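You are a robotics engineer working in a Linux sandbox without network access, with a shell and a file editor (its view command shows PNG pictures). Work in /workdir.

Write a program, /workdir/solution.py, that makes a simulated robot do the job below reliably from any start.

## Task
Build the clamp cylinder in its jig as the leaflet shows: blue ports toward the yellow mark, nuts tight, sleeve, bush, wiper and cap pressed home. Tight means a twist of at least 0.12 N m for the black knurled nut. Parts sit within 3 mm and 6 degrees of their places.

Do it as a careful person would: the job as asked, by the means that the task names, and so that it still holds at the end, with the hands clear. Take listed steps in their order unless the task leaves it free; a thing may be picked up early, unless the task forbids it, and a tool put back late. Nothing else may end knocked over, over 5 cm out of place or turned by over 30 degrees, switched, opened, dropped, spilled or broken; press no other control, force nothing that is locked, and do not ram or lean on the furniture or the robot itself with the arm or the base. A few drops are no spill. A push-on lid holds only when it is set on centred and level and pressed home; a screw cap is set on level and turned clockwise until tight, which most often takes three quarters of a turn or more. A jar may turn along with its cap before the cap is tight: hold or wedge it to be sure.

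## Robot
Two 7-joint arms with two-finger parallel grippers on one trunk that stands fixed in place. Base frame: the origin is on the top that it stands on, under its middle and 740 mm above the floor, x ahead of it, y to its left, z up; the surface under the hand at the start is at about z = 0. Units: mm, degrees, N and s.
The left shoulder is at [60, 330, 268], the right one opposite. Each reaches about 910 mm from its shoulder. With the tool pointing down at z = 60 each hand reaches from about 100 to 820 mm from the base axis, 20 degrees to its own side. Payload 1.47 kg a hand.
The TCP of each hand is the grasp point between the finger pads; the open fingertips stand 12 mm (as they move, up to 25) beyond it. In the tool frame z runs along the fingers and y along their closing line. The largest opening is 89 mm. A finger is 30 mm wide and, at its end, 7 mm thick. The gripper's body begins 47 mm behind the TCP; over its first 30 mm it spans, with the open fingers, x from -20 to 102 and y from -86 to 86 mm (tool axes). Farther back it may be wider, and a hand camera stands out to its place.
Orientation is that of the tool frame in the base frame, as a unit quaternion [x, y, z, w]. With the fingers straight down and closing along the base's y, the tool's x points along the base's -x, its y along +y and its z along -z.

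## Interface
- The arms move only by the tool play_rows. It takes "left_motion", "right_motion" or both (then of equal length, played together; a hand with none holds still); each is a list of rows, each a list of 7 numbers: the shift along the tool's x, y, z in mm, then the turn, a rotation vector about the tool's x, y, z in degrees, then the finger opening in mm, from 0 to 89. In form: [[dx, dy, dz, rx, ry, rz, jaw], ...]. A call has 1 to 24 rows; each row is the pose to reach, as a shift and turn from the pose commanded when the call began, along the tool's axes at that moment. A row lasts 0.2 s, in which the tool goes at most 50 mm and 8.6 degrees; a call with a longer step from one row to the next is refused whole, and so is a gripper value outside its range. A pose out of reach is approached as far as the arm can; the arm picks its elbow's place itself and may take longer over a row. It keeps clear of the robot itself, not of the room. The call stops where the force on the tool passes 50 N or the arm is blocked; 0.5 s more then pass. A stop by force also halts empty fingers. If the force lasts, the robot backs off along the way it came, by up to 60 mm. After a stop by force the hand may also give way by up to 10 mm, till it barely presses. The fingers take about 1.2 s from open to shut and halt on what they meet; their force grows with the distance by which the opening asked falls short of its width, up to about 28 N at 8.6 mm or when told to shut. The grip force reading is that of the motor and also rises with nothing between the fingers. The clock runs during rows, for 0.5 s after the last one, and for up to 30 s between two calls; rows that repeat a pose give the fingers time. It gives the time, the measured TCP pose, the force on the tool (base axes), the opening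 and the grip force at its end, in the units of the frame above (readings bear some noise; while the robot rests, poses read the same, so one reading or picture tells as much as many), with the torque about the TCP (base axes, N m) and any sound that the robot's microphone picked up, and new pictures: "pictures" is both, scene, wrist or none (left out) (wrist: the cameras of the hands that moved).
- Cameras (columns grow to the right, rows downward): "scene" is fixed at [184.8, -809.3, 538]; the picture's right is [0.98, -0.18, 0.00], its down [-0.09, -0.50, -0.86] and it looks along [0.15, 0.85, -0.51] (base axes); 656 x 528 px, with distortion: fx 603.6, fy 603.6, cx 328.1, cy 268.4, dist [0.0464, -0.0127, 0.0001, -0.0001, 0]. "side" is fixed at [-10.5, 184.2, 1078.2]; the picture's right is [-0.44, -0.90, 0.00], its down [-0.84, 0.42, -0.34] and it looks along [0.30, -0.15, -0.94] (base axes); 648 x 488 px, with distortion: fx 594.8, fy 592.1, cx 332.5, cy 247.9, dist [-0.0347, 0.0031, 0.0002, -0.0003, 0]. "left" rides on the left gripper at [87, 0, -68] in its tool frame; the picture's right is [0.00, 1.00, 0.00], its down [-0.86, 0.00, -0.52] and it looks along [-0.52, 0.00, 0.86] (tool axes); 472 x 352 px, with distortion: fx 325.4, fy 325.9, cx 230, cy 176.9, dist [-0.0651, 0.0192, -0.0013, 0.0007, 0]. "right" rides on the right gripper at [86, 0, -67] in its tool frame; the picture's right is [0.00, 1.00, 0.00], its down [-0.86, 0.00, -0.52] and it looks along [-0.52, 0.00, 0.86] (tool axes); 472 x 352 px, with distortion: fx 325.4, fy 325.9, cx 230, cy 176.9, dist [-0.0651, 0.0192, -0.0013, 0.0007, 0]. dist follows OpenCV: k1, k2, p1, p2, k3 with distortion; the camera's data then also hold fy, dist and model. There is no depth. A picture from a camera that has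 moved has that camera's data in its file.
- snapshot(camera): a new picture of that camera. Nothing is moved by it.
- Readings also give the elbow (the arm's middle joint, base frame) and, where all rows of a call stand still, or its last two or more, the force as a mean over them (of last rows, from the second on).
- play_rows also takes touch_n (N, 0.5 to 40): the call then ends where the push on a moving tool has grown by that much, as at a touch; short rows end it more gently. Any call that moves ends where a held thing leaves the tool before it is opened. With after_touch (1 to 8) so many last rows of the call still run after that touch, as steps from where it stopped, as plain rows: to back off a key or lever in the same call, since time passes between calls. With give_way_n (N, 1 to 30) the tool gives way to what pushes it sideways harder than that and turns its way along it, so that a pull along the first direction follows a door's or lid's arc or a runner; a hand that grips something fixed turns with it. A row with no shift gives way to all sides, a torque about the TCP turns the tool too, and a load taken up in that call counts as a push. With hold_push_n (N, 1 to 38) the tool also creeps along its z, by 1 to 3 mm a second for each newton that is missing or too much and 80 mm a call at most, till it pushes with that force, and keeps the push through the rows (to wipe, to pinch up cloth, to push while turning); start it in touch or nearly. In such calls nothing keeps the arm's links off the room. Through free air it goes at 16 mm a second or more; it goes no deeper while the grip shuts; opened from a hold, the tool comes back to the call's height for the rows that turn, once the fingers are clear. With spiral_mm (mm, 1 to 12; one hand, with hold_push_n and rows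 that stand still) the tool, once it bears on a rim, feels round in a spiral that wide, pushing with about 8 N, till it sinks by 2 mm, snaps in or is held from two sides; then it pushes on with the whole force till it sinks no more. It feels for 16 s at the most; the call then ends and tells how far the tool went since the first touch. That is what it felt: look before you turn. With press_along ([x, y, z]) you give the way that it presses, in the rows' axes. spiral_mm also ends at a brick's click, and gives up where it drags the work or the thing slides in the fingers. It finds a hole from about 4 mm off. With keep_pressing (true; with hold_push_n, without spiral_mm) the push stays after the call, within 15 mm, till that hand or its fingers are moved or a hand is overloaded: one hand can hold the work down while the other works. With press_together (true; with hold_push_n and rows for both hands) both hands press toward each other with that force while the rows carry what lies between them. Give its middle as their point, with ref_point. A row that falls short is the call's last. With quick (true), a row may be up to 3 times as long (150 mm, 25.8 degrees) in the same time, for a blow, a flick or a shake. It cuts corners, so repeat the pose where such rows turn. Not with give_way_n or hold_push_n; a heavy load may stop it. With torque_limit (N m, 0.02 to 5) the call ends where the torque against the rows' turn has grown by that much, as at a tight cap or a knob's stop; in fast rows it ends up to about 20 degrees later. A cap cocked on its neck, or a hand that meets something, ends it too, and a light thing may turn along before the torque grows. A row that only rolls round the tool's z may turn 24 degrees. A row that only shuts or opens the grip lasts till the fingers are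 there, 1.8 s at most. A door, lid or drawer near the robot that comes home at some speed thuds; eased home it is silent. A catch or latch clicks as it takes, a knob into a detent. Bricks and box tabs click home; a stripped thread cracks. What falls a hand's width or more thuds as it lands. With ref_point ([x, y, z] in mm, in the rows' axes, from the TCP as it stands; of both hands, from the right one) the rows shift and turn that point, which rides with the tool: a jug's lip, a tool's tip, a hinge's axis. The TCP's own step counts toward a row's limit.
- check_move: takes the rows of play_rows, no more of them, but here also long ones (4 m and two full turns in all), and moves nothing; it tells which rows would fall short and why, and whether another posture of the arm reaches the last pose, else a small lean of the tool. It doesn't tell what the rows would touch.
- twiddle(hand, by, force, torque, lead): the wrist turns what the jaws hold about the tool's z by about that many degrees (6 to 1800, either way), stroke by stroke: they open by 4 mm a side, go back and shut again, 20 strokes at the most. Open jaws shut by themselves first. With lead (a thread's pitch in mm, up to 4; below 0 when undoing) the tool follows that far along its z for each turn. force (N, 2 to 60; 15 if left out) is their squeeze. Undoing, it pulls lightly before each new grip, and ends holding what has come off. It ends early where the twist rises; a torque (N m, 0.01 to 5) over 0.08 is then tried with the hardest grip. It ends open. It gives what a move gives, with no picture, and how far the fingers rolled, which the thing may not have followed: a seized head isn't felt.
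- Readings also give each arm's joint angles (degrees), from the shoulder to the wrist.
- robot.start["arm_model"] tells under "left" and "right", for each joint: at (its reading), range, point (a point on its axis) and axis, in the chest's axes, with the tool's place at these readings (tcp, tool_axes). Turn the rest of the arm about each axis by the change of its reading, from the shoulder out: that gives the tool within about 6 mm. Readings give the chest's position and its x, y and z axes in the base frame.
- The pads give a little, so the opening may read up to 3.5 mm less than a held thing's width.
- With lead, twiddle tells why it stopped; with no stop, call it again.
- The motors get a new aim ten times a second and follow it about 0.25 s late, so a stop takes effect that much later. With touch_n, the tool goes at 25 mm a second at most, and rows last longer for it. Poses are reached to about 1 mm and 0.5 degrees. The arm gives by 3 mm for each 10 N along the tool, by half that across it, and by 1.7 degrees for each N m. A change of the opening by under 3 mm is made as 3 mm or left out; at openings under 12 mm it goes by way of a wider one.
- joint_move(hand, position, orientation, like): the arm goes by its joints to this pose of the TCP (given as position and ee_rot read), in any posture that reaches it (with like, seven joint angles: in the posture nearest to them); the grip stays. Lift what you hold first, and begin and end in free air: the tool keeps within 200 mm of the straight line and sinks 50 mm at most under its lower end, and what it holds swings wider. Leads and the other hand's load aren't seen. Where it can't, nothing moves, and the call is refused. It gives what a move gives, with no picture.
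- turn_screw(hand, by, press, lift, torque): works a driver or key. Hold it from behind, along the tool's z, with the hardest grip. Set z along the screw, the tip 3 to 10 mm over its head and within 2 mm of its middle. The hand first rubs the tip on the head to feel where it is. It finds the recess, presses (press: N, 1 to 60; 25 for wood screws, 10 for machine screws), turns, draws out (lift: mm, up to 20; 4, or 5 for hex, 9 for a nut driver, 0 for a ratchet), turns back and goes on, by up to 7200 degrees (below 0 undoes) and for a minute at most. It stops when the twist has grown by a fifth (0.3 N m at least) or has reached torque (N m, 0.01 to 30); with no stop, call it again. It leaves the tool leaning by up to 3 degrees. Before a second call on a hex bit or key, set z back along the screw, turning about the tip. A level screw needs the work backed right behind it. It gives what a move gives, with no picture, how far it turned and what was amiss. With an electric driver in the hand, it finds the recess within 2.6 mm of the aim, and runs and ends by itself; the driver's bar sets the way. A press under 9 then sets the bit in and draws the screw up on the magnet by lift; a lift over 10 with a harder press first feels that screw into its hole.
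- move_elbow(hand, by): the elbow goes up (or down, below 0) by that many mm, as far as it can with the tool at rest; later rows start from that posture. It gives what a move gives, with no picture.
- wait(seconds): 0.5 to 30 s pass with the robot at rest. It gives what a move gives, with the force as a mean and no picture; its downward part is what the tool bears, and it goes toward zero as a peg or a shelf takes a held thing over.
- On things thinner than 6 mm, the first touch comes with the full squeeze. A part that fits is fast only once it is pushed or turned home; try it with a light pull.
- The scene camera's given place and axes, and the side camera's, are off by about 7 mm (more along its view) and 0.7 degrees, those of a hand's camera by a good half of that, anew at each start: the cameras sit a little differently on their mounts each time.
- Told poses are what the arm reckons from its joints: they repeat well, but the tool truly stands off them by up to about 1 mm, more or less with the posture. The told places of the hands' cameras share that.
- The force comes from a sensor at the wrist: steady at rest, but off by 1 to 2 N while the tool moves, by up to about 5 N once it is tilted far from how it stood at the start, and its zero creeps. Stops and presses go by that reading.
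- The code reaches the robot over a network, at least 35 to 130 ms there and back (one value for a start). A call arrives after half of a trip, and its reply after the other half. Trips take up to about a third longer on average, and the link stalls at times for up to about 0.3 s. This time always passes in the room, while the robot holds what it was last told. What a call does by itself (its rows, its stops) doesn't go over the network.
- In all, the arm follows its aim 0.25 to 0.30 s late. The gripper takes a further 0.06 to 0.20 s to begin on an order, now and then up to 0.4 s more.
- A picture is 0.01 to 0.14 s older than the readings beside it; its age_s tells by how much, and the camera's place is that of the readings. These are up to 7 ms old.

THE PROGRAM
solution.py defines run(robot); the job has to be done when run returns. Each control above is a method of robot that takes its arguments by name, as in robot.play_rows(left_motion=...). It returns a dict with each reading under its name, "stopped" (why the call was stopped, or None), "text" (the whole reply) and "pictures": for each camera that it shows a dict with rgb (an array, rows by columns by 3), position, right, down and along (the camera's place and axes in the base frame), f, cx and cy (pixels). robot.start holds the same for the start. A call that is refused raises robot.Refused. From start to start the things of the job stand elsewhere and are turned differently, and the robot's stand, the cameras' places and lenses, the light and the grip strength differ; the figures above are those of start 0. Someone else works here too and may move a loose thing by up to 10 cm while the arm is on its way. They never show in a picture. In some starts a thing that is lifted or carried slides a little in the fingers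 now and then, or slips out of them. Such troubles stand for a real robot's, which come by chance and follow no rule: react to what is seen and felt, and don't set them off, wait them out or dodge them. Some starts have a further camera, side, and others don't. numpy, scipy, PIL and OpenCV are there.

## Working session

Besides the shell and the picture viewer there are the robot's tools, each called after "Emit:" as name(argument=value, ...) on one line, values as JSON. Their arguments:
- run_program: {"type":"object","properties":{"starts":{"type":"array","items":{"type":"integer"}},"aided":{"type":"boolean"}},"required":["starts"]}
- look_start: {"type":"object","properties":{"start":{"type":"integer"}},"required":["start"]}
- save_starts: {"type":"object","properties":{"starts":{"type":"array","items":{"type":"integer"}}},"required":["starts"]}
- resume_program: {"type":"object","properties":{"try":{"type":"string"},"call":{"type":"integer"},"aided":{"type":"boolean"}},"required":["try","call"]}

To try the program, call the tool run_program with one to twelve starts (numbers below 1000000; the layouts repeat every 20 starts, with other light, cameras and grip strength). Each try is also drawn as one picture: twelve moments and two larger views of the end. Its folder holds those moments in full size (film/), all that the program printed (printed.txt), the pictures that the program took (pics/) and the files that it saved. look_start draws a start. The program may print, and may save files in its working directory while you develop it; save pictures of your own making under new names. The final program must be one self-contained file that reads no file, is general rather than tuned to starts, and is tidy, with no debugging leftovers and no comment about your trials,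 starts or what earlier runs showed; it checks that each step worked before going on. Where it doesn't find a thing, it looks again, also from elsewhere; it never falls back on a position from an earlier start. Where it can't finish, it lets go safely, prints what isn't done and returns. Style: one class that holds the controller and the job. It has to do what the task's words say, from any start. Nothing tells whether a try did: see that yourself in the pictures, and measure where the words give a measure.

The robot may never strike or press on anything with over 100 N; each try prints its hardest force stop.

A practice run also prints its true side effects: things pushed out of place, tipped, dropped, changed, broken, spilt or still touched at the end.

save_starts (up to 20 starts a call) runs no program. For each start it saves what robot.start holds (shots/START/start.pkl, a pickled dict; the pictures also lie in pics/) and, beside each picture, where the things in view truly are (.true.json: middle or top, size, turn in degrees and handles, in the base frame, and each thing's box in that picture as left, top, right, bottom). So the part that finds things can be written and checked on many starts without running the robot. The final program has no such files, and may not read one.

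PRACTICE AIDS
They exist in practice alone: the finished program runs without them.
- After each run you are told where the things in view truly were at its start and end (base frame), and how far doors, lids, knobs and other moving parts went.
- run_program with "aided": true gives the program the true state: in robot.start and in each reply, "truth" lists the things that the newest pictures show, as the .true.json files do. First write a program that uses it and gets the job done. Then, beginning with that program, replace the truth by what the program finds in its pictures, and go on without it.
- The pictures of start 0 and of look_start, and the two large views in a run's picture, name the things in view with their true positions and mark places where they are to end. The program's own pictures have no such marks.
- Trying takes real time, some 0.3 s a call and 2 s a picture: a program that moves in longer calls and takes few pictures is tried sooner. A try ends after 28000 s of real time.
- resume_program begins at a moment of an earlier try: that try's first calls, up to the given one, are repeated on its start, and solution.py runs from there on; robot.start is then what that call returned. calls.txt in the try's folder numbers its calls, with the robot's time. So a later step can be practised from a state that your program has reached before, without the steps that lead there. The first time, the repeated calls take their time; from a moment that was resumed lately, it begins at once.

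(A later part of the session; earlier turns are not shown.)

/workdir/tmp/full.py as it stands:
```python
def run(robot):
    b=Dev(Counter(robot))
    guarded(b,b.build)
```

```bash
cd /workdir; sed -n 1,290p src/70_job.py
```

```text
    # ------------------------------------------------------------ keeping track of the bench

    def arm_bases(self):
        return ([prism(self.arms[hand].point[0], 0, 0, 0, 68, 0, 60) for hand in HANDS]
                + [prism(self.arms[hand].point[0], 0, 0, 0, 60, 0, 200) for hand in HANDS]
                + [prism((20, 0), 0, 0, 0, 58, 0, 200)])

    def things(self, without=None):
        """The solids of everything that stands on the bench."""
        parts = [part for part in self.loose + self.built if part is not without]
        return self.furniture.floors + self.furniture.solids + [s for part in parts for s in solids_of(part)]

    def obstacles(self, without=None):
        return self.things(without) + self.arm_bases()

    def missing(self):
        """How many parts of each name have not been located."""
        known = [part.name for part in self.loose + self.built + [self.held] if part]
        return {name: kind.count - known.count(name) for name, kind in PARTS.items()}

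    def add_parts(self, views, *window):
        """Takes note of the missing parts that the views show; doubtful ones get a closer look."""
        known = self.arm_bases() + [solid for part in self.loose + self.built for solid in solids_of(part)]
        found = find_parts(views, self.missing(), self.furniture, known, *window)
        for part in found:
            part.either_end, part.oriented, part.failures = part.name in ("nut", "sleeve"), False, []
            settled = refit(best_views(views, part.position), part, self.furniture.floors)
            if settled.match > part.match - 0.15:
                part.position, part.axes = settled.position, settled.axes
        self.loose += found
        for part in found:
            if part.quality < 0.95:
                view = self.look_at(part.position, 240, leans=(15, 0, 31))
                if view and not self.measure(part, view):
                    self.loose.remove(part)
                    self.furniture.spots.append(prism(part.position, 0, 0, 0, 4, *[part.position[2]] * 2))

    def take_stock(self):
        self.views = self.survey()
        self.furniture = find_furniture(self.views, self.jig)
        plan = Plan(self.views, (100, -600), (700, 600), 5.0)
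        self.bare = plan.points[ndimage.uniform_filter(plan.layer("wood", 0), 9) > 0.9]
        self.add_parts(self.views)
        self.search(self.jig.middle, lambda: not any(self.missing().values()))

    def search(self, near, satisfied):
        """Looks for missing parts from more and more places, round a point first."""
        spots = [self.on_jig(x, y) for x in (-250, -60, 130, 320) for y in range(-600, 601, 200)]
        spots = [at_height(near, 0)] * 2 + sorted(spots, key=lambda spot: apart(spot, near))
        views = []
        for k, spot in enumerate(spot for spot in spots if spot[0] > 0):
            if satisfied():
                return
            side = np.arange(0, 180, 15) + 180 * (k % 2)
            view = (self.look_at(spot, 330, leans=(15, 31, 0, -15), yaws=side)
                    or self.look_at(spot, 440, leans=(0, 15, 31, -15, 50)))
            if view:
                views.append(view)
                self.add_parts(views[-4:], spot[:2] - 260, spot[:2] + 260)

    def measure(self, part, view, may_be_hidden=False):
        """Refines a loose part's pose from a close view; tells whether it is there."""
        views = copies([view])
        hide_solids(views, self.furniture.spots[:6], 1.0)
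        found = refit(views, part, self.furniture.floors)
        self.last_fit = found
        if found.match < 0.3 or found.seen < 12:
            return may_be_hidden
        part.position, part.axes = found.position, found.axes
        return True

    def orient(self, part):
        """Finds a cover's port, or the cap's open end, and turns the part's axes accordingly."""
        kind = PARTS[part.name]
        if part.oriented or not (kind.period or part.name == "cap"):
            return
        views = list(self.views)
        turns = ([turn_z(90 * quarter) for quarter in range(4)] if kind.period
                 else [np.eye(3), np.diag([1.0, -1, -1])])
        for attempt in range(2 * len(turns) + 1):
            verdicts = [shows_mark(views, part, part.axes @ turn) for turn in turns]
            if True in verdicts or (verdicts.count(None) == 1 and len(turns) == 2):
                part.axes = part.axes @ turns[verdicts.index(True in verdicts or None)]
                part.oriented = True
                return
            unseen = [turn for turn, verdict in zip(turns, verdicts) if verdict is None] or turns
            middle, normal = marked_face(part, part.axes @ unseen[attempt % len(unseen)])
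            view = self.look_at(middle, 230, leans=(0, -15, 15, -30), yaws=bearing(-normal) + np.arange(-45, 46, 15))
            if view and not self.measure(part, view):
                self.lose_sight_of(part)
                return
            views += [view] if view else []
        raise Unfinished(f"it could not be seen which way round the {part.name} lies")

    # ------------------------------------------------------------ planning

    def seat(self, step, corner=(0, 0, 0)):
        """The step's part as it is to sit; a cover's x runs through its port."""
        position = self.on_jig(*corner) + UP * (step.foot + PARTS[step.name].height / 2)
        return Record(name=step.name, position=position, axes=turn_z(self.jig.yaw + 180), corner=np.array(corner))

    def ways_to_seat(self, held, step, without=None):
        """The ways to let go of the held part over its place in the cylinder."""
        corners = [(0, 0, 0)]
        if step.name == "nut":
            taken = [tuple(part.corner) for part in self.built]
            corners = [corner for corner in map(tuple, TIE_RODS) if corner not in taken]
        releases = []
        for seat in (self.seat(step, corner) for corner in corners):
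            if PARTS[step.name].period:
                frames = [seat.axes @ held.axes.T]
            else:
                frames = [frame for end in ((1, -1) if held.either_end else (1,))
                          for frame in frames_for(held, end, self.jig.yaw + np.arange(0, 360, 15))]
            for release in list_releases(held, frames, seat.position, self.obstacles(without), step.drops):
                release.seat = seat
                releases.append(release)
        return releases

    def ways_aside(self, held, upside_down, upright, near, without=None):
        """The ways to set the held part down on a free piece of the bench; never upside down if it can lie."""
        kind, solids = PARTS[held.name], self.obstacles(without)[1:]
        room = np.minimum(distances(self.bare, solids).min(1), np.linalg.norm(self.bare - self.jig.middle, axis=1) - 90)
        room = room - max(kind.radius, 0 if upright else kind.height / 2)
        shoulders = np.array([self.arms[hand].point[0] for hand in HANDS])
        spans = np.linalg.norm(self.bare[:, None] - shoulders, axis=2)
        costs = (np.maximum(75 - room, 0) / 20 + np.linalg.norm(self.bare - near, axis=1) / 400
                 + np.maximum(spans.max(1) - 620, 0) / 150 + np.maximum(300 - spans.min(1), 0) / 50)
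        costs[room < 15] = np.inf
        releases = []
        for _ in range(4):
            spot, cost = self.bare[costs.argmin()], costs.min()
            costs[np.linalg.norm(self.bare - spot, axis=1) < 70] = np.inf
            for end, extra in ((0, 0), (-1, 6)) if upside_down else ((int(upright), 0),):
                middle = spot + UP * (kind.height / 2 if end else kind.radius)
                for release in list_releases(held, frames_for(held, end, range(0, 360, 30)), middle,
                                             self.obstacles(without), (0, 2, 5)):
                    release.cost += cost + extra
                    releases.append(release)
        return releases

    def in_reach(self, hand, stations, without=None):
        """The stations that the hand reaches, each with its posture and whole cost, the best first."""
        if not stations:
            return []
        costs, postures = reach_costs(self.arms[hand], stations, self.things(without))
        options = [Record(**{**vars(station), "hand": hand, "posture": posture, "cost": station.cost + cost})
                   for station, cost, posture in zip(stations, costs, postures) if np.isfinite(station.cost + cost)]
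        return sorted(options, key=lambda option: option.cost)

    def choose_grasp(self, part, onward, spare=False):
        """The best grasp of a part from which `onward(held)` has a way to go on; None if there is none."""
        distinct = {}
        for grasp in list_grasps(part, self.furniture.floors, self.obstacles(part), spare):
            distinct.setdefault((grasp.yaw, grasp.lean, grasp.aside), grasp)
        grasps = [grasp for hand in HANDS for grasp in self.in_reach(hand, list(distinct.values()), part)]
        for grasp in grasps:
            grasp.cost += self.doubt(grasp.hand, grasp.posture)
            grasp.cost += sum(0.7 * (hand == grasp.hand) + 3 * (abs(wrap(yaw - grasp.yaw)) < 20 and lean == grasp.lean)
                              for hand, yaw, lean in part.failures)
        best, least, onward_costs = None, np.inf, {}
        round_and_upright = abs(part.axes[2, 2]) > 0.8 and not PARTS[part.name].period
        for grasp in sorted(grasps, key=lambda grasp: grasp.cost):
            if best and grasp.cost > least - min(onward_costs.values()) + 1:
                break
            key = (grasp.hand, grasp.lean, grasp.aside, 0 if round_and_upright else grasp.yaw)
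            if key not in onward_costs:
                held = held_as(part, grasp.position, grasp.axes, grasp.closed)
                onward_costs[key] = min([release.cost + self.doubt(grasp.hand, release.posture)
                                         for release in self.in_reach(grasp.hand, onward(held), part)] + [np.inf])
            if grasp.cost + onward_costs[key] < least:
                best, least = grasp, grasp.cost + onward_costs[key]
        return best

    # ------------------------------------------------------------ picking and setting down

    def lose_sight_of(self, part):
        """Looks for a part that isn't where it was."""
        self.loose.remove(part)
        self.search(part.position, lambda: not self.missing()[part.name])
        for other in self.loose:
            if other.name == part.name and apart(other.position, part.position) < 8:
                other.failures = part.failures

    def pick(self, part, grasp):
        """Takes a part, measuring it again on the way down; tells whether the hand holds it."""
        hand, point = grasp.hand, grip_point(part)
        near = max(40, max(solid[7] for solid in solids_of(part)) + 20 - point[2] + grasp.depth)
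        lengthwise = 0 if abs(part.axes[2, 2]) > 0.8 else 2
        planned_yaw = grasp.yaw - bearing(part.axes[:, lengthwise])
        part.failures.append((hand, grasp.yaw, grasp.lean))
        for height in (near + 55, near):
            position, axes = grasp_pose(part, grasp)
            if height > near and grasp.lean < -20:
                view = self.look_at(point, 220, [hand], (0, -15, 15))
            elif height > near or grasp.lean < -20:
                if not self.come_down(hand, position + UP * height, axes, grasp.posture):
                    return False
                view = self.look(hand)
            else:
                self.jaw[hand] = grasp.opening
                self.move(hand, position + UP * height, axes, step=20)
                view = self.look(hand)
            if view and not self.measure(part, view, grasp.lean < -20 and height == near):
                self.lose_sight_of(part)
                return False
            yaw, grasp.yaw = grasp.yaw, planned_yaw + bearing(part.axes[:, lengthwise])
            if apart(grip_point(part), point) > 6 or abs(wrap(grasp.yaw - yaw)) > 20:
                part.failures.pop()
                return False
        position, axes = grasp_pose(part, grasp)
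        self.grip(hand, grasp.opening)
        self.move(hand, position + UP * 25, axes, step=10)
        swing = finger_reach(grasp.closed) - finger_reach(grasp.opening)
        self.feel(hand, position - UP * grasp.flat * (swing + 4), 3.0 if grasp.flat else 5.0)
        if self.pose(hand)[0][2] - position[2] > (0 if grasp.flat else 2.5):
            return False
        if grasp.flat:
            self.move(hand, self.pose(hand)[0] + UP * (0.3 + swing / 2))
        _, width, _, squeeze = GRIPS[part.name]
        self.grip(hand, squeeze)
        self.move(hand)
        if not (squeeze - 1 if part.name == "gasket" else width - 6) < self.opening(hand) < grasp.width + 2.5:
            self.grip(hand, grasp.opening + 6)
            return False
        self.held = held_as(part, *self.pose(hand), self.opening(hand))
        self.held.position[1] = 0
        self.held.hand, self.held.oriented, self.held.came_from = hand, part.oriented, part.position
        self.loose.remove(part)
        self.look(hand)
        self.shift(hand, UP * 15, step=8)
        return True

    def find_lost(self):
        """Looks for the part that has left the fingers, first right below them."""
        held, self.held = self.held, None
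        self.search(self.pose(held.hand)[0], lambda: not self.missing()[held.name])

    def let_go(self, opening):
        """Opens the hand; gives the part at the place where it was let go."""
        held, self.held = self.held, None
        position, axes = self.pose(held.hand)
        self.grip(held.hand, opening)
        self.move(held.hand)
        return Record(name=held.name, position=position + axes @ held.position, axes=axes @ held.axes,
                      either_end=held.either_end, oriented=held.oriented, failures=[])

    def put_aside(self, upside_down, upright):
        """Sets the held part down on the bench."""
        held, hand = self.held, self.held.hand
        options = self.in_reach(hand, self.ways_aside(held, upside_down, upright, held.came_from))
        release = self.go_over(options, lambda _: 20)
        if release is None:
            raise Unfinished(f"no free place was found for the {held.name}")
        self.feel(hand, release.position - UP * 1.5, 3.0)
        part = self.let_go(release.opening)
        part.position[2] -= release.drop
        self.loose.append(part)
        self.shift(hand, UP * 20, step=10)

    def grasp_to_move(self, part):
        lie = part.axes[2, 2] < -0.8, part.axes[2, 2] > 0.8
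        return self.choose_grasp(part, lambda held: self.ways_aside(held, *lie, part.position, part), spare=True)

    def move_aside(self, part):
        """Moves a loose part to a free place; tells whether there was a way to try it."""
        grasp = self.grasp_to_move(part)
        try:
            if grasp and self.pick(part, grasp):
                self.put_aside(part.axes[2, 2] < -0.8, part.axes[2, 2] > 0.8)
        except Lost:
            self.find_lost()
        return grasp is not None

    def free_up(self, part):
        """Moves a neighbour that keeps the hand off a part; tells whether there was one."""
        for other in sorted(self.loose, key=lambda other: apart(other.position, part.position)):
            if other is not part and apart(other.position, part.position) < 150:
                self.loose.remove(other)
                helps = self.grasp_to_move(part)
                self.loose.append(other)
                if helps and self.move_aside(other):
                    return True
        return False

    def shielded(self, part):
        """Whether the cylinder would cover a loose part, or leave no easy way to take it."""
        if distances(self.jig.middle, solids_of(part)).min() < 62:
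            return True
        if part.name == "end cover" or apart(part.position, self.jig.middle) > 200:
```

```bash
cd /workdir; sed -n 290,530p src/70_job.py; cat build.py; cat tmp/lg.sh tmp/vw.py tmp/off.py tmp/ed.py
```

```text
        if part.name == "end cover" or apart(part.position, self.jig.middle) > 200:
            return False
        fixed = self.furniture.floors + self.furniture.solids + self.arm_bases()
        grasps = list_grasps(part, self.furniture.floors, fixed + [prism(self.jig.middle, self.jig.yaw, 29, 29, 2, 0, 159)])
        return not any(option.cost < 3 for hand in HANDS for option in self.in_reach(hand, grasps[:150], part))

    def clear_jig(self):
        """Takes away the parts that lie on the jig or so near that the cylinder would shield them."""
        judged = {}
        for _ in range(24):
            judged.update({part: self.shielded(part) for part in self.loose if part not in judged})
            in_the_way = sorted((part for part in self.loose if judged[part] and len(part.failures) < 4),
                                key=lambda part: (len(part.failures), -part.position[2]))
            if not any(map(self.move_aside, in_the_way)) and not any(map(self.free_up, in_the_way)):
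                break
        if any(distances(self.jig.middle, solids_of(part)).min() < 43 for part in self.loose):
            raise Unfinished("the jig could not be cleared")

    def fetch(self, step):
        """Gets the step's part into a hand so that it can be put in; tells whether that is done."""
        if not any(part.name == step.name for part in self.loose):
            self.search(self.jig.middle, lambda: any(part.name == step.name for part in self.loose))
        parts = sorted((part for part in self.loose if part.name == step.name),
                       key=lambda part: (len(part.failures), part.either_end, apart(part.position, self.jig.middle)))
        if not parts:
            raise Unfinished(f"the {step.name} was not found")
        for part in parts:
            self.orient(part)
            if part not in self.loose:
                return False
            grasp = self.choose_grasp(part, lambda held: self.ways_to_seat(held, step, part))
            if grasp:
                return self.pick(part, grasp)
        if not any(map(self.move_aside, parts)) and not any(map(self.free_up, parts)):
            raise Unfinished(f"no way was found to take hold of the {step.name}")
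        return False

    # ------------------------------------------------------------ putting parts in

    def lower(self, hand, goal, slack):
        """Lowers the held part, feeling round for the way where it is held up; gives how far above the goal it ends."""
        across = self.aim[hand][1][:, 1]
        ahead = np.cross(across, UP)
        centre, lowest, tries = np.array(goal), np.inf, 0
        target = centre
        while tries < len(FEELS):
            rest = self.force(hand)
            self.feel(hand, target)
            left = self.pose(hand)[0][2] - goal[2]
            if left < slack:
                break
            if left < lowest - 3:
                centre, lowest, tries = target, left, 0
            push = at_height(self.force(hand) - rest, 0)
            if np.linalg.norm(push) > 2 and tries < 4:
                target = target + 0.7 * unit(push)
            else:
                target = centre + FEELS[tries][0] * ahead + FEELS[tries][1] * across
            tries += 1
            self.shift(hand, UP * 3)
            self.move(hand, at_height(target, self.aim[hand][0][2]))
        return left

    def insert(self, step):
        """Puts the held part into its place; tells whether it sits there."""
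        held, hand = self.held, self.held.hand
        rise = step.entry - step.foot
        release = self.go_over(self.in_reach(hand, self.ways_to_seat(held, step)), lambda way: rise + 22 - way.drop)
        if release is None:
            up = (self.aim[hand][1] @ held.axes)[2, 2]
            self.put_aside(up < -0.8, up > 0.8)
            return False
        if (release.axes @ held.axes)[2, 2] < 0:
            held.axes = held.axes @ np.diag([1.0, -1, -1])
        self.measure_held(self.look(hand))
        seat = release.seat
        axes = squared(release.axes, held, seat)
        home = seat.position + self.jig_by[hand] - self.jig.middle - axes @ held.position
        self.move(hand, home + UP * (rise + 5), axes, step=10)
        left = self.lower(hand, home + UP * (release.drop - 2 * (release.drop == 0)), step.slack)
        if left >= step.slack or (step.name == "nut" and left < 2.3):
            self.feel(hand, at_height(self.aim[hand][0], home[2] + rise + 5), 15.0, 6.0)
            if left < step.slack:
                held.axes, held.either_end = held.axes @ np.diag([1.0, -1, -1]), False
            self.put_aside(False, step.name != "nut")
            return False
        self.let_go(release.opening)
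        self.shift(hand, UP * 12, step=6)
        self.built.append(seat)
        if step.name != "nut":
            self.inspect(hand, seat)
        return True

    def measure_held(self, view):
        held = self.held
        found = fit([in_tool_frame(view)], held_bodies(held), held.position, held.axes, (2, 0.5, 2, 0.5, 3, 0.5), (14, 7, 3, 2))
        self.last_fit = found
        if found.match < 0.2:
            raise Lost

    def inspect(self, hand, seat):
        """A picture of a part in the cylinder."""
        self.rise(hand)
        if self.aim[hand][1][2, 2] < -0.95:
            return self.look(hand)
        return self.look_at(seat.position, 260, leans=(0, 15, -15))

    # ------------------------------------------------------------ pressing and screwing

    def station(self, poses):
        """Brings whichever hand suits best over one of the (position, axes, opening) poses; gives that one."""
        options = []
        for hand in HANDS:
            offset = self.jig_by[hand] - self.jig.middle
            stations = [Record(position=position + offset, axes=axes, opening=opening, cost=0.5 * (hand in self.parked))
                        for position, axes, opening in poses]
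            for station in stations:
                gap = clearance(GRIPPER_BODY, station.position[None], station.axes[None], self.obstacles())
                station.cost += crowding(gap)[0]
            options += self.in_reach(hand, stations)
        option = self.go_over(options, lambda option: max(30, 195 - option.position[2]))
        if option is None:
            raise Unfinished("the cylinder could not be reached")
        self.grip(option.hand, option.opening)
        return option

    def push_down(self, hand, force):
        """Presses straight down for a moment, giving way to the sides."""
        axes = self.aim[hand][1]
        self.call("play_rows", **{f"{hand}_motion": [[0, 0, 0, 0, 0, 0, self.jaw[hand]]] * 8}, hold_push_n=force,
                  press_along=(axes.T @ -UP).tolist(), give_way_n=1)

    def press_home(self, step, snaps_before):
        """Presses a part down with the fingertips until it snaps in."""
        top = self.on_jig(0, 0, step.foot + PARTS[step.name].height + 1.2)
        if step.name == "sleeve":
            frames = [tool_axes(self.jig.yaw + turn, -35) for turn in range(45, 360, 90)]
            poses = [(top - axes @ [14, 0, finger_reach(13.5) - 1], axes, 13.5) for axes in frames]
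        else:
            opening = 0 if step.name == "cap" else 14
            poses = [(top + UP * finger_reach(opening), tool_axes(self.jig.yaw + turn), opening)
                     for turn in range(0, 360, 90)]
        for _ in range(3):
            if self.snaps > snaps_before:
                return
            station = self.station(poses)
            hand = station.hand
            self.look(hand)
            self.feel(hand, station.position + UP * 6, 3.0)
            self.feel(hand, station.position - UP * 4, 3.0, 1.5)
            for force in (10, 18, 26, 34):
                if self.snaps == snaps_before:
                    self.push_down(hand, force)
            self.shift(hand, UP * 30, step=6)
            self.aim[hand] = self.pose(hand)
        if self.snaps == snaps_before:
            raise Unfinished(f"the {step.name} did not snap home")

    def over_nut(self, nut, height):
        """Brings open fingers down round a nut whose middle is at that height; gives the hand."""
        tangent = bearing(nut.position - self.jig.middle)
        position = at_height(nut.position, height + 21)
        station = self.station([(position, tool_axes(tangent + turn), 22) for turn in (0, 180)])
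        self.look(station.hand)
        if not self.feel(station.hand, station.position):
            raise Unfinished("the fingers did not get round a nut")
        return station.hand

    def roll(self, hand, angle, **options):
        """Rolls the tool clockwise, following the thread."""
        position, axes = self.aim[hand]
        shares = np.arange(1, math.ceil(abs(angle) / 23.9) + 1) / math.ceil(abs(angle) / 23.9)
        return self.play(hand, [(position, axes @ turn_z(angle * share)) for share in shares], **options)

    def run_down(self, nut):
        """Spins a nut down until it nearly bears on the cover."""
        hand = self.over_nut(nut, NUT_CAUGHT)
        self.roll(hand, -60)
        stroke = ([[0, 0, 0, 0, 0, 0, 13]] + [[0, 0, k / 15, 0, 0, 24 * k, 13] for k in (1, 2, 3, 4, 5, 5)]
                  + [[0, 0, 1 / 3, 0, 0, 24 * k, 21] for k in (5, 4, 3, 2, 1, 0)])
        for _ in range(17):
            if self.call("play_rows", **{f"{hand}_motion": stroke}, torque_limit=0.08)["stopped"]:
                break
        self.aim[hand] = self.pose(hand)
        self.grip(hand, 22)
        self.shift(hand, UP * 25, step=10)

    def tighten(self, nut):
        """Turns a nut until the twist is well over what is asked; gives how far it still went."""
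        hand, rolled = self.over_nut(nut, nut.position[2] + 0.5), 0
        for _ in range(5):
            reply = self.call("twiddle", hand=hand, by=540, force=15, torque=0.2, lead=1)
            rolled += reply.get("fingers rolled", 0)
            if "torque asked for" in str(reply["stopped"]):
                break
        else:
            raise Unfinished("a nut did not get tight")
        self.aim[hand] = self.pose(hand)
        self.grip(hand, 22)
        self.shift(hand, UP * 25, step=10)
        return rolled

    def tighten_all(self):
        """Tightens the nuts crosswise, and goes round again as long as one of them gives."""
        nuts = [part for corner in TIE_RODS for part in self.built if np.array_equal(part.corner, corner)]
        for _ in range(3):
            if max([self.tighten(nut) for nut in nuts]) < 40:
                return

    # ------------------------------------------------------------ the job

    def install(self, step):
        for _ in range(14):
            snaps = self.snaps
            try:
                if self.fetch(step) and self.insert(step):
                    break
            except Lost:
                self.find_lost()
        else:
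            raise Unfinished(f"the {step.name} could not be put in")
        if step.pressed:
            self.press_home(step, snaps)
        if step.name == "nut":
            self.run_down(self.built[-1])
            if [part.name for part in self.built].count("nut") == 4:
                self.tighten_all()

    def build(self):
        self.take_stock()
        self.clear_jig()
        for step in STEPS:
            self.install(step)
        for hand in HANDS:
            self.park(hand)
import sys,glob
src=''.join(open(f).read() for f in sorted(glob.glob('/workdir/src/*.py')))
open('/workdir/work.py','w').write(src)
if len(sys.argv)>1: src+='\n\n'+open('/workdir/devaid.py').read()+'\n\n'+open(sys.argv[1]).read()
open('/workdir/solution.py','w').write(src)
compile(src,'solution.py','exec')
print(len(src.splitlines()),'lines')
#!/bin/bash
# compact log: tmp/lg.sh RUN [from-pattern-line] 
grep -v -E "^CP|measure_held|let_go\(|orient\(|choose_grasp\(|fetch ->|fetch\(|changed by as much|lower\(|push_down" /workdir/runs/$1/log.txt | sed -E 's/ cpu0\.[0-9]//; s/z\[-?0\.0, -?0\.0, 1\.0\]//g; s/ T \[[^]]*\]//; s/^ +//; s/ +/ /g' | cut -c1-170
from dv import *
def V(run,k): return undump(f'/workdir/runs/{run}/v/{k:03d}.pkl')
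def allv(run,tag):
    import re
    out=[]
    for f in sorted(glob.glob(f'/workdir/runs/{run}/v/*.pkl')):
        d=undump(f)
        if re.search(tag,d['view'].tag): out.append(d)
    return out
def gam(v,g=0.75): return (255*(np.clip(v.image,0,255)/255)**g)[::-1,::-1].astype(np.uint8).copy()
def lab(im,t): im=np.ascontiguousarray(im); cv2.putText(im,t,(3,12),0,0.45,(0,255,255),1); return im
if __name__=='__main__':
    run=sys.argv[1]; ks=[int(a) for a in sys.argv[2:]]
    save([lab(gam(V(run,k)['view']),str(k)) for k in ks],min(len(ks),3 if len(ks)!=4 else 2))
from vw import *
import re
class FakeRobot:
    class Refused(Exception): pass
    start={}
def cps(run): return [(m.group(1),int(m.group(2))) for m in re.finditer(r'^CP (.*) call (\d+)',open(f'/workdir/runs/{run}/log.txt').read(),re.M)]
def load(run,call=None):
    call=call or cps(run)[-1][1]
    b=CylinderBuilder.__new__(CylinderBuilder); vars(b).update(undump(f'/workdir/runs/{run}/cp_{call}.pkl')); b.views=undump(f'/workdir/runs/{run}/views.pkl'); b.robot=FakeRobot(); return b
def topmap(b,c,half=120,sc=3,z=10):
    vs=best_views(b.views,at_height(c,z),2)
    ims=[]
    for v in vs:
        im=rect(v,at_height(c,z),(0,-1,0),(1,0,0),half,sc,0)
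        A,B=np.meshgrid(np.arange(-half,half,1/sc),np.arange(half,-half,-1/sc)); P=np.array([c[0]+B,c[1]-A]).transpose(1,2,0)
        for s in b.obstacles()[1:]:
            if distances(np.array(c),[s])[0]<1.5*half:
                m=(distances(P,[s])[...,0]<0).astype(np.uint8); cs,_=cv2.findContours(m,cv2.RETR_LIST,cv2.CHAIN_APPROX_NONE); cv2.drawContours(im,cs,-1,(0,255,0),1)
        ims.append(im)
    return ims
def sub(path,*pairs):
    p='/workdir/src/'+path; s=open(p).read()
    for a,b in zip(pairs[::2],pairs[1::2]):
        assert s.count(a)==1,(s.count(a),a[:80])
        s=s.replace(a,b)
    open(p,'w').write(s)
def block(path,start,end,new):
    """replace from start marker up to (not incl.) end marker"""
    p='/workdir/src/'+path; s=open(p).read()
    assert s.count(start)==1,(s.count(start),start)
    i=s.index(start); j=len(s) if end is None else s.index(end,i+len(start))
    open(p,'w').write(s[:i]+new+s[j:])
```

```bash
cd /workdir; python3 build.py tmp/full.py
```

```text
2019 lines
```

Emit:
run_program(starts=[0,2,9,10,13], aided=true)

```text
start 0: the program ran to its end; ended at 607 s after 493 calls; force stops 0; side effects: none; picture: runs/042_start0/film.png
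truly, at the start (base frame, mm): end cover middle [300.0, 251.0, 59.0], turned 146.0 degrees; piston rod middle [589.0, 384.0, 13.0], turned 77.0 degrees; black gasket middle [374.0, 456.0, 28.0], turned -101.0 degrees; black gasket middle [358.0, 374.0, 28.0], turned -101.0 degrees; blue piston seal middle [286.0, 474.0, 29.0], turned -101.0 degrees; white guide ring middle [270.0, 391.0, 29.0], turned -101.0 degrees; dark piston plate middle [463.0, 439.0, 29.0], turned -101.0 degrees; cylinder barrel middle [482.0, 125.0, 28.0], turned -18.0 degrees; rod cover middle [453.0, -164.0, 14.0], turned -77.0 degrees; brass cushion sleeve middle [270.0, -333.0, 7.0], turned -102.0 degrees; bronze rod bush middle [318.0, -61.0, 12.0], turned 70.0 degrees; green wiper ring middle [320.0, -240.0, 30.0], turned -90.0 degrees; red thread cap middle [195.0, -151.0, 9.0], turned 123.0 degrees; black knurled nut middle [408.0, -292.0, 8.0], turned -137.0 degrees; black knurled nut middle [506.0, -287.0, 8.0], turned -173.0 degrees; black knurled nut middle [220.0, -350.0, 8.0], turned 81.0 degrees
truly, at the end (base frame, mm): end cover middle [350.0, 50.0, 69.0], turned -90.0 degrees; piston rod middle [349.0, 50.0, 91.0], turned -34.0 degrees; black gasket middle [374.0, 456.0, 28.0], turned -101.0 degrees; black gasket middle [350.0, 50.0, 32.0], turned -86.0 degrees; blue piston seal middle [350.0, 50.0, 47.0], turned -105.0 degrees; white guide ring middle [347.0, 48.0, 57.0], turned -114.0 degrees; dark piston plate middle [349.0, 50.0, 64.0], turned -108.0 degrees; cylinder barrel middle [482.0, 125.0, 28.0], turned -18.0 degrees; rod cover middle [453.0, -164.0, 14.0], turned -77.0 degrees; brass cushion sleeve middle [270.0, -333.0, 7.0], turned -102.0 degrees; bronze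 rod bush middle [318.0, -61.0, 12.0], turned 70.0 degrees; green wiper ring middle [320.0, -240.0, 30.0], turned -90.0 degrees; red thread cap middle [195.0, -151.0, 9.0], turned 123.0 degrees; black knurled nut middle [408.0, -292.0, 8.0], turned -137.0 degrees; black knurled nut middle [506.0, -287.0, 8.0], turned -173.0 degrees; black knurled nut middle [220.0, -350.0, 8.0], turned 81.0 degrees
FAIL t 606.5 6 Unfinished('no way was found to take hold of the sleeve')

start 2: the program ran to its end; ended at 1470 s after 779 calls; force stops 0; side effects: none; picture: runs/042_start2/film.png
truly, at the start (base frame, mm): end cover middle [244.0, -1.0, 59.0], turned 107.0 degrees; piston rod middle [620.0, 104.0, 13.0], turned 72.0 degrees; black gasket middle [417.0, 242.0, 28.0], turned -95.0 degrees; black gasket middle [410.0, 159.0, 28.0], turned -95.0 degrees; blue piston seal middle [327.0, 250.0, 29.0], turned -95.0 degrees; white guide ring middle [320.0, 167.0, 29.0], turned -95.0 degrees; dark piston plate middle [507.0, 234.0, 29.0], turned -95.0 degrees; cylinder barrel middle [371.0, -211.0, 28.0], turned 54.0 degrees; rod cover middle [512.0, -530.0, 14.0], turned -112.0 degrees; brass cushion sleeve middle [218.0, -254.0, 7.0], turned 168.0 degrees; bronze rod bush middle [196.0, -347.0, 12.0], turned 170.0 degrees; green wiper ring middle [370.0, -390.0, 30.0], turned -90.0 degrees; red thread cap middle [393.0, -109.0, 19.0], turned 90.0 degrees; black knurled nut middle [250.0, -317.0, 7.0], turned 144.0 degrees; black knurled nut middle [298.0, -192.0, 8.0], turned 34.0 degrees; black knurled nut middle [259.0, -152.0, 8.0], turned -161.0 degrees
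truly, at the end (base frame, mm): end cover middle [400.0, -100.0, 69.0], turned -90.0 degrees; piston rod middle [400.0, -100.0, 91.0], turned 12.0 degrees; black gasket middle [400.0, -100.0, 92.0], turned -169.0 degrees; black gasket middle [400.0, -100.0, 32.0], turned -165.0 degrees; blue piston seal middle [113.0, -128.0, 19.0], turned 3.0 degrees; white guide ring middle [399.0, -100.0, 47.0], turned -89.0 degrees; dark piston plate middle [399.0, -100.0, 59.0], turned -165.0 degrees; cylinder barrel middle [400.0, -100.0, 62.0], turned 37.0 degrees; rod cover middle [399.0, -100.0, 98.0], turned -90.0 degrees; brass cushion sleeve middle [400.0, -100.0, 70.0], turned 159.0 degrees; bronze rod bush middle [399.0, -100.0, 111.0], turned 166.0 degrees; green wiper ring middle [399.0, -100.0, 127.0], turned -42.0 degrees; red thread cap middle [400.0, -100.0, 150.0], turned 60.0 degrees; black knurled nut middle [422.0, -122.0, 122.0], turned 126.0 degrees; black knurled nut middle [422.0, -78.0, 122.0], turned 5.0 degrees; black knurled nut middle [378.0, -78.0, 122.0], turned 35.0 degrees
DONE t 1470.3

start 9: the program ran to its end; ended at 1425 s after 771 calls; force stops 0; side effects: none; picture: runs/042_start9/film.png
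truly, at the start (base frame, mm): end cover middle [311.0, 322.0, 59.0], turned -113.0 degrees; piston rod middle [136.0, 540.0, 64.0], turned -166.0 degrees; black gasket middle [415.0, 531.0, 28.0], turned -102.0 degrees; black gasket middle [397.0, 449.0, 28.0], turned -102.0 degrees; blue piston seal middle [328.0, 551.0, 29.0], turned -102.0 degrees; white guide ring middle [309.0, 469.0, 29.0], turned -102.0 degrees; dark piston plate middle [503.0, 512.0, 29.0], turned -102.0 degrees; cylinder barrel middle [480.0, 236.0, 28.0], turned -56.0 degrees; rod cover middle [468.0, 24.0, 14.0], turned 5.0 degrees; brass cushion sleeve middle [290.0, 40.0, 10.0], turned 68.0 degrees; bronze rod bush middle [393.0, -202.0, 12.0], turned 15.0 degrees; green wiper ring middle [210.0, -46.0, 30.0], turned -112.0 degrees; red thread cap middle [523.0, -156.0, 9.0], turned -42.0 degrees; black knurled nut middle [484.0, 121.0, 8.0], turned -89.0 degrees; black knurled nut middle [343.0, 83.0, 18.0], turned -27.0 degrees; black knurled nut middle [170.0, 143.0, 8.0], turned 72.0 degrees
truly, at the end (base frame, mm): end cover middle [350.0, 150.0, 69.0], turned -91.0 degrees; piston rod middle [350.0, 150.0, 91.0], turned 67.0 degrees; black gasket middle [351.0, 150.0, 92.0], turned -102.0 degrees; black gasket middle [350.0, 150.0, 32.0], turned -102.0 degrees; blue piston seal middle [350.0, 150.0, 47.0], turned -115.0 degrees; white guide ring middle [350.0, 150.0, 53.0], turned -115.0 degrees; dark piston plate middle [350.0, 150.0, 59.0], turned -115.0 degrees; cylinder barrel middle [350.0, 150.0, 62.0], turned -41.0 degrees; rod cover middle [350.0, 150.0, 98.0], turned -91.0 degrees; brass cushion sleeve middle [350.0, 150.0, 70.0], turned 173.0 degrees; bronze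 rod bush middle [350.0, 150.0, 111.0], turned 44.0 degrees; green wiper ring middle [350.0, 150.0, 127.0], turned -70.0 degrees; red thread cap middle [350.0, 150.0, 151.0], turned 3.0 degrees; black knurled nut middle [328.0, 128.0, 122.0], turned -100.0 degrees; black knurled nut middle [372.0, 128.0, 122.0], turned -100.0 degrees; black knurled nut middle [372.0, 172.0, 122.0], turned 13.0 degrees
DONE t 1424.6

start 10: the program ran to its end; ended at 1507 s after 865 calls; force stops 0; side effects: none; picture: runs/042_start10/film.png
truly, at the start (base frame, mm): end cover middle [452.0, 128.0, 59.0], turned 139.0 degrees; piston rod middle [331.0, 156.0, 64.0], turned -71.0 degrees; black gasket middle [462.0, 361.0, 28.0], turned -88.0 degrees; black gasket middle [465.0, 277.0, 28.0], turned -88.0 degrees; blue piston seal middle [372.0, 358.0, 29.0], turned -88.0 degrees; white guide ring middle [375.0, 274.0, 29.0], turned -88.0 degrees; dark piston plate middle [552.0, 364.0, 29.0], turned -88.0 degrees; cylinder barrel middle [275.0, 46.0, 28.0], turned -5.0 degrees; rod cover middle [542.0, -100.0, 14.0], turned 158.0 degrees; brass cushion sleeve middle [536.0, 8.0, 7.0], turned -136.0 degrees; bronze rod bush middle [301.0, -88.0, 12.0], turned -131.0 degrees; green wiper ring middle [491.0, -300.0, 30.0], turned -96.0 degrees; red thread cap middle [227.0, -317.0, 9.0], turned -56.0 degrees; black knurled nut middle [228.0, -24.0, 8.0], turned -36.0 degrees; black knurled nut middle [447.0, -150.0, 8.0], turned 141.0 degrees; black knurled nut middle [405.0, -247.0, 26.0], turned 114.0 degrees
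truly, at the end (base frame, mm): end cover middle [400.0, 0.0, 69.0], turned -90.0 degrees; piston rod middle [400.0, 0.0, 91.0], turned -135.0 degrees; black gasket middle [400.0, 0.0, 92.0], turned -88.0 degrees; black gasket middle [400.0, 0.0, 32.0], turned -85.0 degrees; blue piston seal middle [400.0, 0.0, 47.0], turned -89.0 degrees; white guide ring middle [400.0, 0.0, 53.0], turned -81.0 degrees; dark piston plate middle [400.0, 0.0, 59.0], turned -98.0 degrees; cylinder barrel middle [400.0, 0.0, 62.0], turned -65.0 degrees; rod cover middle [400.0, 0.0, 98.0], turned -91.0 degrees; brass cushion sleeve middle [400.0, 0.0, 70.0], turned 175.0 degrees; bronze rod bush middle [400.0, 0.0, 111.0], turned -127.0 degrees; green wiper ring middle [400.0, 0.0, 127.0], turned -55.0 degrees; red thread cap middle [400.0, 0.0, 151.0], turned -26.0 degrees; black knurled nut middle [422.0, 22.0, 122.0], turned 2.0 degrees; black knurled nut middle [422.0, -22.0, 122.0], turned -49.0 degrees; black knurled nut middle [378.0, 22.0, 122.0], turned 10.0 degrees
DONE t 1507.0

start 13: the program ran to its end; ended at 1415 s after 1116 calls; force stops 0; side effects: none; picture: runs/042_start13/film.png
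truly, at the start (base frame, mm): end cover middle [536.0, 385.0, 59.0], turned 9.0 degrees; piston rod middle [533.0, 221.0, 64.0], turned -158.0 degrees; black gasket middle [330.0, 350.0, 28.0], turned -107.0 degrees; black gasket middle [306.0, 269.0, 28.0], turned -107.0 degrees; blue piston seal middle [244.0, 376.0, 29.0], turned -107.0 degrees; white guide ring middle [219.0, 296.0, 29.0], turned -107.0 degrees; dark piston plate middle [416.0, 323.0, 29.0], turned -107.0 degrees; cylinder barrel middle [212.0, 102.0, 28.0], turned -112.0 degrees; rod cover middle [554.0, -53.0, 14.0], turned -78.0 degrees; brass cushion sleeve middle [429.0, -253.0, 7.0], turned 176.0 degrees; bronze rod bush middle [509.0, 141.0, 12.0], turned 64.0 degrees; green wiper ring middle [370.0, -190.0, 30.0], turned -90.0 degrees; red thread cap middle [253.0, -95.0, 8.0], turned 110.0 degrees; black knurled nut middle [251.0, -177.0, 8.0], turned 111.0 degrees; black knurled nut middle [513.0, 12.0, 8.0], turned 62.0 degrees; black knurled nut middle [376.0, -308.0, 8.0], turned 1.0 degrees
truly, at the end (base frame, mm): end cover middle [399.0, 150.0, 50.0], turned -88.0 degrees; piston rod middle [395.0, 190.0, 30.0], turned -178.0 degrees; black gasket middle [330.0, 350.0, 28.0], turned -107.0 degrees; black gasket middle [400.0, 120.0, 40.0], turned 2.0 degrees; blue piston seal middle [399.0, 147.0, 35.0], turned 164.0 degrees; white guide ring middle [399.0, 153.0, 35.0], turned 15.0 degrees; dark piston plate middle [398.0, 160.0, 34.0], turned 178.0 degrees; cylinder barrel middle [141.0, 105.0, 24.0], turned 59.0 degrees; rod cover middle [554.0, -53.0, 14.0], turned -78.0 degrees; brass cushion sleeve middle [397.0, 170.0, 33.0], turned 158.0 degrees; bronze rod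 bush middle [509.0, 141.0, 12.0], turned 64.0 degrees; green wiper ring middle [370.0, -190.0, 30.0], turned -90.0 degrees; red thread cap middle [253.0, -95.0, 8.0], turned 110.0 degrees; black knurled nut middle [251.0, -177.0, 8.0], turned 111.0 degrees; black knurled nut middle [513.0, 12.0, 8.0], turned 62.0 degrees; black knurled nut middle [376.0, -308.0, 8.0], turned 1.0 degrees
FAIL t 1414.7 7 Unfinished('the barrel was not found')
```

```bash
cd /workdir; tmp/lg.sh 042_start13 | head -150
```

```text
take_stock() t0
survey() t0
survey -> [view0,view1,view2,view3] cpu4.1
add_parts([view0,view1,view2,view3]) t42
search([400.8 100.3 0. ], fn) t42
clear_jig() t42
install(end cover) t42
look_at([565.6 389.7 10.1], 230) t42
look 15 left 
look_at -> view15
measure True end cover@[536.5 385. 58.7] m0.60 n241 err [ 0.5 0. -0.3]
look_at([507.9 380.3 10.2], 230) t64
look 16 left 
look_at -> view16
measure True end cover@[537. 384.5 60.1] m0.65 n253 err [ 1. -0.5 1.1]
look_at([532.4 413.2 11.6], 230) t70
look 17 left 
look_at -> view17
measure True end cover@[536.7 384.8 58.5] m0.61 n246 err [ 0.7 -0.2 -0.5]
look_at([541.3 356.2 10. ], 230) t77
look 18 left 
look_at -> view18
measure True end cover@[537.2 385.1 59.9] m0.68 n251 err [1.2 0.1 0.9]
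choose_grasp -> grasp(left yaw234 lean0 aside0 d14.0 o80 c0.0)
pick(end cover@[537.2 385.1 59.9] , grasp(left yaw234 lean0 aside0 d14.0 o80 c0.0)) t82
look 19 left 
measure True end cover@[536.4 385.2 58.4] m0.66 n230 err [ 0.4 0.2 -0.6]
look 20 left 
measure True end cover@[536.7 385.3 58.7] m0.64 n280 err [ 0.7 0.3 -0.3]
feel->True to [536.7 385.3 100.5] t 92.5 [537.4 385.4 100.6] e [0.7 0.1 0.1] F [-0.2, 0.0, 0.1] w 80.0 
look 21 left 
pick -> True
insert(end cover) t96
look 22 left 
HELD end cover m0.61 fit [-0.9 -0. 4.6] pitch -0.3 true [-1.2 -0.3 6.4] 1
feel->False to [401.4 99.9 108.7] t 104.9 [401.4 99.3 126.1] e [ 0.4 -0. 1. ] F [-2.3, -0.9, -0.2] w 67.7 
feel->False to [400.7 99.7 108.7] t 108.6 [401.7 100.4 126.6] e [ 0.3 -0.1 1. ] F [-0.3, 0.2, -0.9] w 67.7 
feel->False to [402.3 98.9 108.7] t 112.3 [402.1 98.6 126.9] e [ 0.3 -0.1 1. ] F [0.0, 0.3, -0.8] w 67.7 
feel->False to [400.5 99. 108.7] t 118.2 [400.6 99.1 126.1] e [-0.2 -0.3 0.9] F [2.0, 0.8, -1.3] w 67.7 
feel->False to [401.1 99.3 108.7] t 122.0 [401.2 99. 126. ] e [ 0.1 -0.1 0.8] F [0.1, -0.5, -1.2] w 67.7 
feel->False to [399.5 101.7 108.7] t 125.7 [399.5 100.9 127.1] e [ 0.1 -0.2 0.9] F [-0.5, -0.1, -0.7] w 67.7 
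feel->False to [403.2 98. 108.7] t 129.7 [403.3 98. 126.9] e [ 0.2 -0.2 0.9] F [-0.5, 0.3, -1.2] w 67.7 
feel->False to [399.4 99.9 108.7] t 133.6 [399.5 99.7 126.9] e [-0.1 0.3 1. ] F [-0.6, -1.7, -0.5] w 67.7 
feel->False to [403.3 99.9 108.7] t 137.4 [403.6 100. 126.9] e [-0.1 -0.2 1. ] F [-0.8, 0.0, -0.6] w 67.7 
feel->False to [401.4 101.8 108.7] t 141.2 [401.1 101.8 126.7] e [-0.1 -0.1 0.9] F [-0.7, -0.1, -0.8] w 67.7 
feel->False to [401.4 97.9 108.7] t 145.1 [401.2 98.3 125.9] e [ 0.3 -0.1 0.8] F [0.2, -0.2, -1.1] w 67.7 
feel->False to [399.7 98.2 108.7] t 150.8 [399.9 97.8 126. ] e [-0.2 0.4 1.1] F [0.7, -1.5, -0.7] w 67.7 
feel->False to [403.1 101.6 108.7] t 156.4 [402.9 101.9 126.7] e [ 0.2 -0.2 1. ] F [-0.2, -0.1, -0.9] w 67.7 
feel->False to [398.7 102.6 108.7] t 160.2 [398.7 102.4 126.5] e [ 0. -0.1 0.9] F [-0.5, -0.4, -0.8] w 67.7 
lower -> 17.78
feel->True to [404. 97.2 127.7] t 162.7 [403.9 97.4 127.5] e [-0.1 0.2 -0.2] F [-0.4, 0.1, -3.2] w 67.7 
put_aside(False, True) t163
feel->False to [180.2 -15.4 99.2] t 170.7 [180.6 -15.5 105.5] e [ 0.1 -0. 0.9] F [-0.3, 0.3, -0.5] w 67.7 
let_go -> end cover@[180.4 -15.4 63.3] 
insert -> False
choose_grasp -> grasp(left yaw480 lean0 aside0 d14.0 o80 c0.0) cpu1.2
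pick(end cover@[180.4 -15.4 63.3] , grasp(left yaw480 lean0 aside0 d14.0 o80 c0.0)) t174
look 23 left 
measure True end cover@[179.9 -14.5 58.8] m0.70 n228 err [-0.1 -0.5 -0.2]
look 24 left 
measure True end cover@[180.1 -14.6 59.3] m0.72 n283 err [ 0.1 -0.6 0.3]
feel->True to [180.1 -14.6 101.1] t 183.4 [180.2 -14.6 101.5] e [0.1 0. 0.4] F [-0.2, -0.1, -0.3] w 80.0 
look 25 left 
pick -> True
insert(end cover) t187
look 26 left end cov[0.2, 0.7, 102.0]t0
HELD end cover m0.63 fit [ 0.1 -0.2 -0.1] pitch 0.6 true [-0.3 -0.4 0.8] 0
feel->False to [401. 100.2 108.6] t 195.9 [400.8 100.1 111.4] e [0.1 0. 1.1] F [-2.6, -0.9, 0.2] w 67.7 
lower -> 2.79
let_go -> end cover@[400.7 100.1 69.3] 
inspect(left, end cover@[400.8 100.3 68.5] ) t200
look 27 left end cov[-0.8, -0.3, 69.0]t0
inspect -> view27
insert -> True
install(gasket) t201
choose_grasp -> grasp(right yaw180 lean0 aside0 d7.5 o64 c0.1) cpu1.7
pick(gasket@[305.7 270.1 28.9] , grasp(right yaw180 lean0 aside0 d7.5 o64 c0.1)) t201
look 28 right end cov[-0.8, -0.3, 69.0]t0
measure True gasket@[305.7 269.9 28.6] m0.95 n102 err [-0.3 0.9 0.6]
look 29 right end cov[-0.8, -0.3, 69.0]t0
measure True gasket@[305.6 269.8 28.4] m0.96 n129 err [-0.4 0.8 0.4]
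feel->True to [305.6 269.8 45.4] t 217.3 [306. 269.8 45.1] e [ 0.4 0. -0.3] F [-0.2, 0.2, -0.6] w 64.0 
look 30 right end cov[-0.8, -0.3, 69.0]t0
pick -> True
insert(gasket) t221
look 31 right end cov[-0.8, -0.3, 69.0]t0 gasket[0.2, -0.3, 149.0]t1
HELD gasket m0.88 fit [-3.5 0. 3.8] pitch 3.9 true [-0.9 -0.2 2.3] 1
feel->True to [400.7 100.9 83.4] t 232.1 [400.7 100.9 83.4] e [ 0. -0. -0.] F [0.0, -0.2, -0.3] w 36.4 
lower -> -0.03
let_go -> gasket@[400.8 100.4 66. ] 
inspect(right, gasket@[400.8 100.3 32. ] ) t235
look 32 right gasket[-1.8, -0.3, 36.0]t9
inspect -> view32
insert -> True
install(piston rod) t237
choose_grasp -> grasp(left yaw165 lean0 aside0 d12.0 o24 c0.0) cpu1.9
pick(piston rod@[534.4 221.5 63.4] , grasp(left yaw165 lean0 aside0 d12.0 o24 c0.0)) t237
look 33 left gasket[-1.8, -0.3, 36.0]t9
measure True piston rod@[533.6 220.8 63.5] m0.75 n70 err [ 0.6 -0.2 -0.5]
look 34 left gasket[-1.8, -0.3, 36.0]t9
measure True piston rod@[533.2 221. 63.9] m0.68 n85 err [ 0.2 0. -0.1]
feel->True to [533.2 221. 110.6] t 252.0 [533.6 221.1 110.9] e [0.4 0.1 0.3] F [0.0, 0.2, 0.1] w 23.6 
look 35 left gasket[-1.8, -0.3, 36.0]t9
pick -> True
insert(piston rod) t256
look 36 left piston [1.2, -0.3, 212.0]t0 gasket[-1.8, -0.3, 36.0]t9
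HELD piston rod m0.58 fit [-0.3 -0.3 0.1] pitch 1.7 true [ 0.7 -0.1 1.1] 0
feel->False to [401.3 100. 135.4] t 273.1 [401.4 99.9 137.7] e [-0. 0.1 0.8] F [-0.3, -0.9, 0.5] w 12.0 
lower -> 2.28
let_go -> piston rod@[401.2 99.7 90.8] z[-0.0, 0.01, 1.0]
inspect(left, piston rod@[400.8 100.3 90.5] ) t277
look 37 left piston [0.2, 0.7, 91.0]t0
inspect -> view37
insert -> True
install(blue seal) t278
move_aside(blue seal@[244.3 377.3 29.8] ) t278
choose_grasp -> grasp(left yaw195 lean-30 aside13 d5.5 o51 c3.1) cpu4.3
pick(blue seal@[244.3 377.3 29.8] , grasp(left yaw195 lean-30 aside13 d5.5 o51 c3.1)) t278
look_at([244.3 377.3 29.8], 220, [left], [0,-15,15]) t278
look 38 left piston [0.2, 0.7, 91.0]t0
look_at -> view38
measure True blue seal@[244.2 376.2 28.6] m0.93 n66 err [ 0.2 0.2 -0.4]
look 39 left piston [0.2, 0.7, 91.0]t0
measure True blue seal@[243.7 375.7 28.3] m0.73 n105 err [-0.3 -0.3 -0.7]
feel->True to [241.9 375.2 51.1] t 303.9 [242.2 375.6 51.3] e [0.3 0.4 0.2] F [-0.2, 0.0, 0.5] w 50.8 
look 40 left piston [0.2, 0.7, 91.0]t0
pick -> True
put_aside(False, True) t308
feel->True to [173.8 -8. 29.5] t 315.5 [173.7 -7.6 29.6] e [-0.1 0.4 0.1] F [0.0, -0.6, 0.0] w 33.5 
let_go -> blue seal@[174.8 -9.6 6.6] 
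move_aside -> True cpu4.7
choose_grasp -> grasp(left yaw105 lean0 aside0 d-0.4 o51 c1.1) cpu1.3
pick(blue seal@[174.8 -9.6 1.6] , grasp(left yaw105 lean0 aside0 d-0.4 o51 c1.1)) t319
look 41 left piston [0.2, 0.7, 91.0]t0
measure True blue seal@[175. -9.6 3.8] m0.94 n76 err [-0. -0.6 0.8]
look 42 left piston [0.2, 0.7, 91.0]t0
measure True blue seal@[174.9 -9.8 3.7] m0.89 n96 err [-0.1 -0.8 0.7]
feel->True to [174.9 -9.8 22.8] t 332.4 [174.8 -10.1 23.4] e [-0.1 -0.3 0.6] F [-0.4, -0.3, 0.1] w 51.1 
look 43 left piston [0.2, 0.7, 91.0]t0
pick -> True
insert(blue seal) t337
look 44 left piston [0.2, 0.7, 91.0]t0 blue se[-0.8, 0.7, 178.0]t0
HELD blue seal m0.51 fit [-1.6 0. 0.9] pitch 1.0 true [-0.9 -0.9 0.8] 0
feel->True to [401.5 100.1 110.9] t 347.6 [401.7 99.6 111.5] e [ 0.2 -0.5 0.6] F [-0.2, -0.1, 0.2] w 38.0 
lower -> 0.57
let_go -> blue seal@[401.3 99.6 89.6] 
inspect(left, blue seal@[400.8 100.3 47. ] ) t351
look 45 left blue se[-0.8, 0.7, 54.0]t17
inspect -> view45
insert -> True
```

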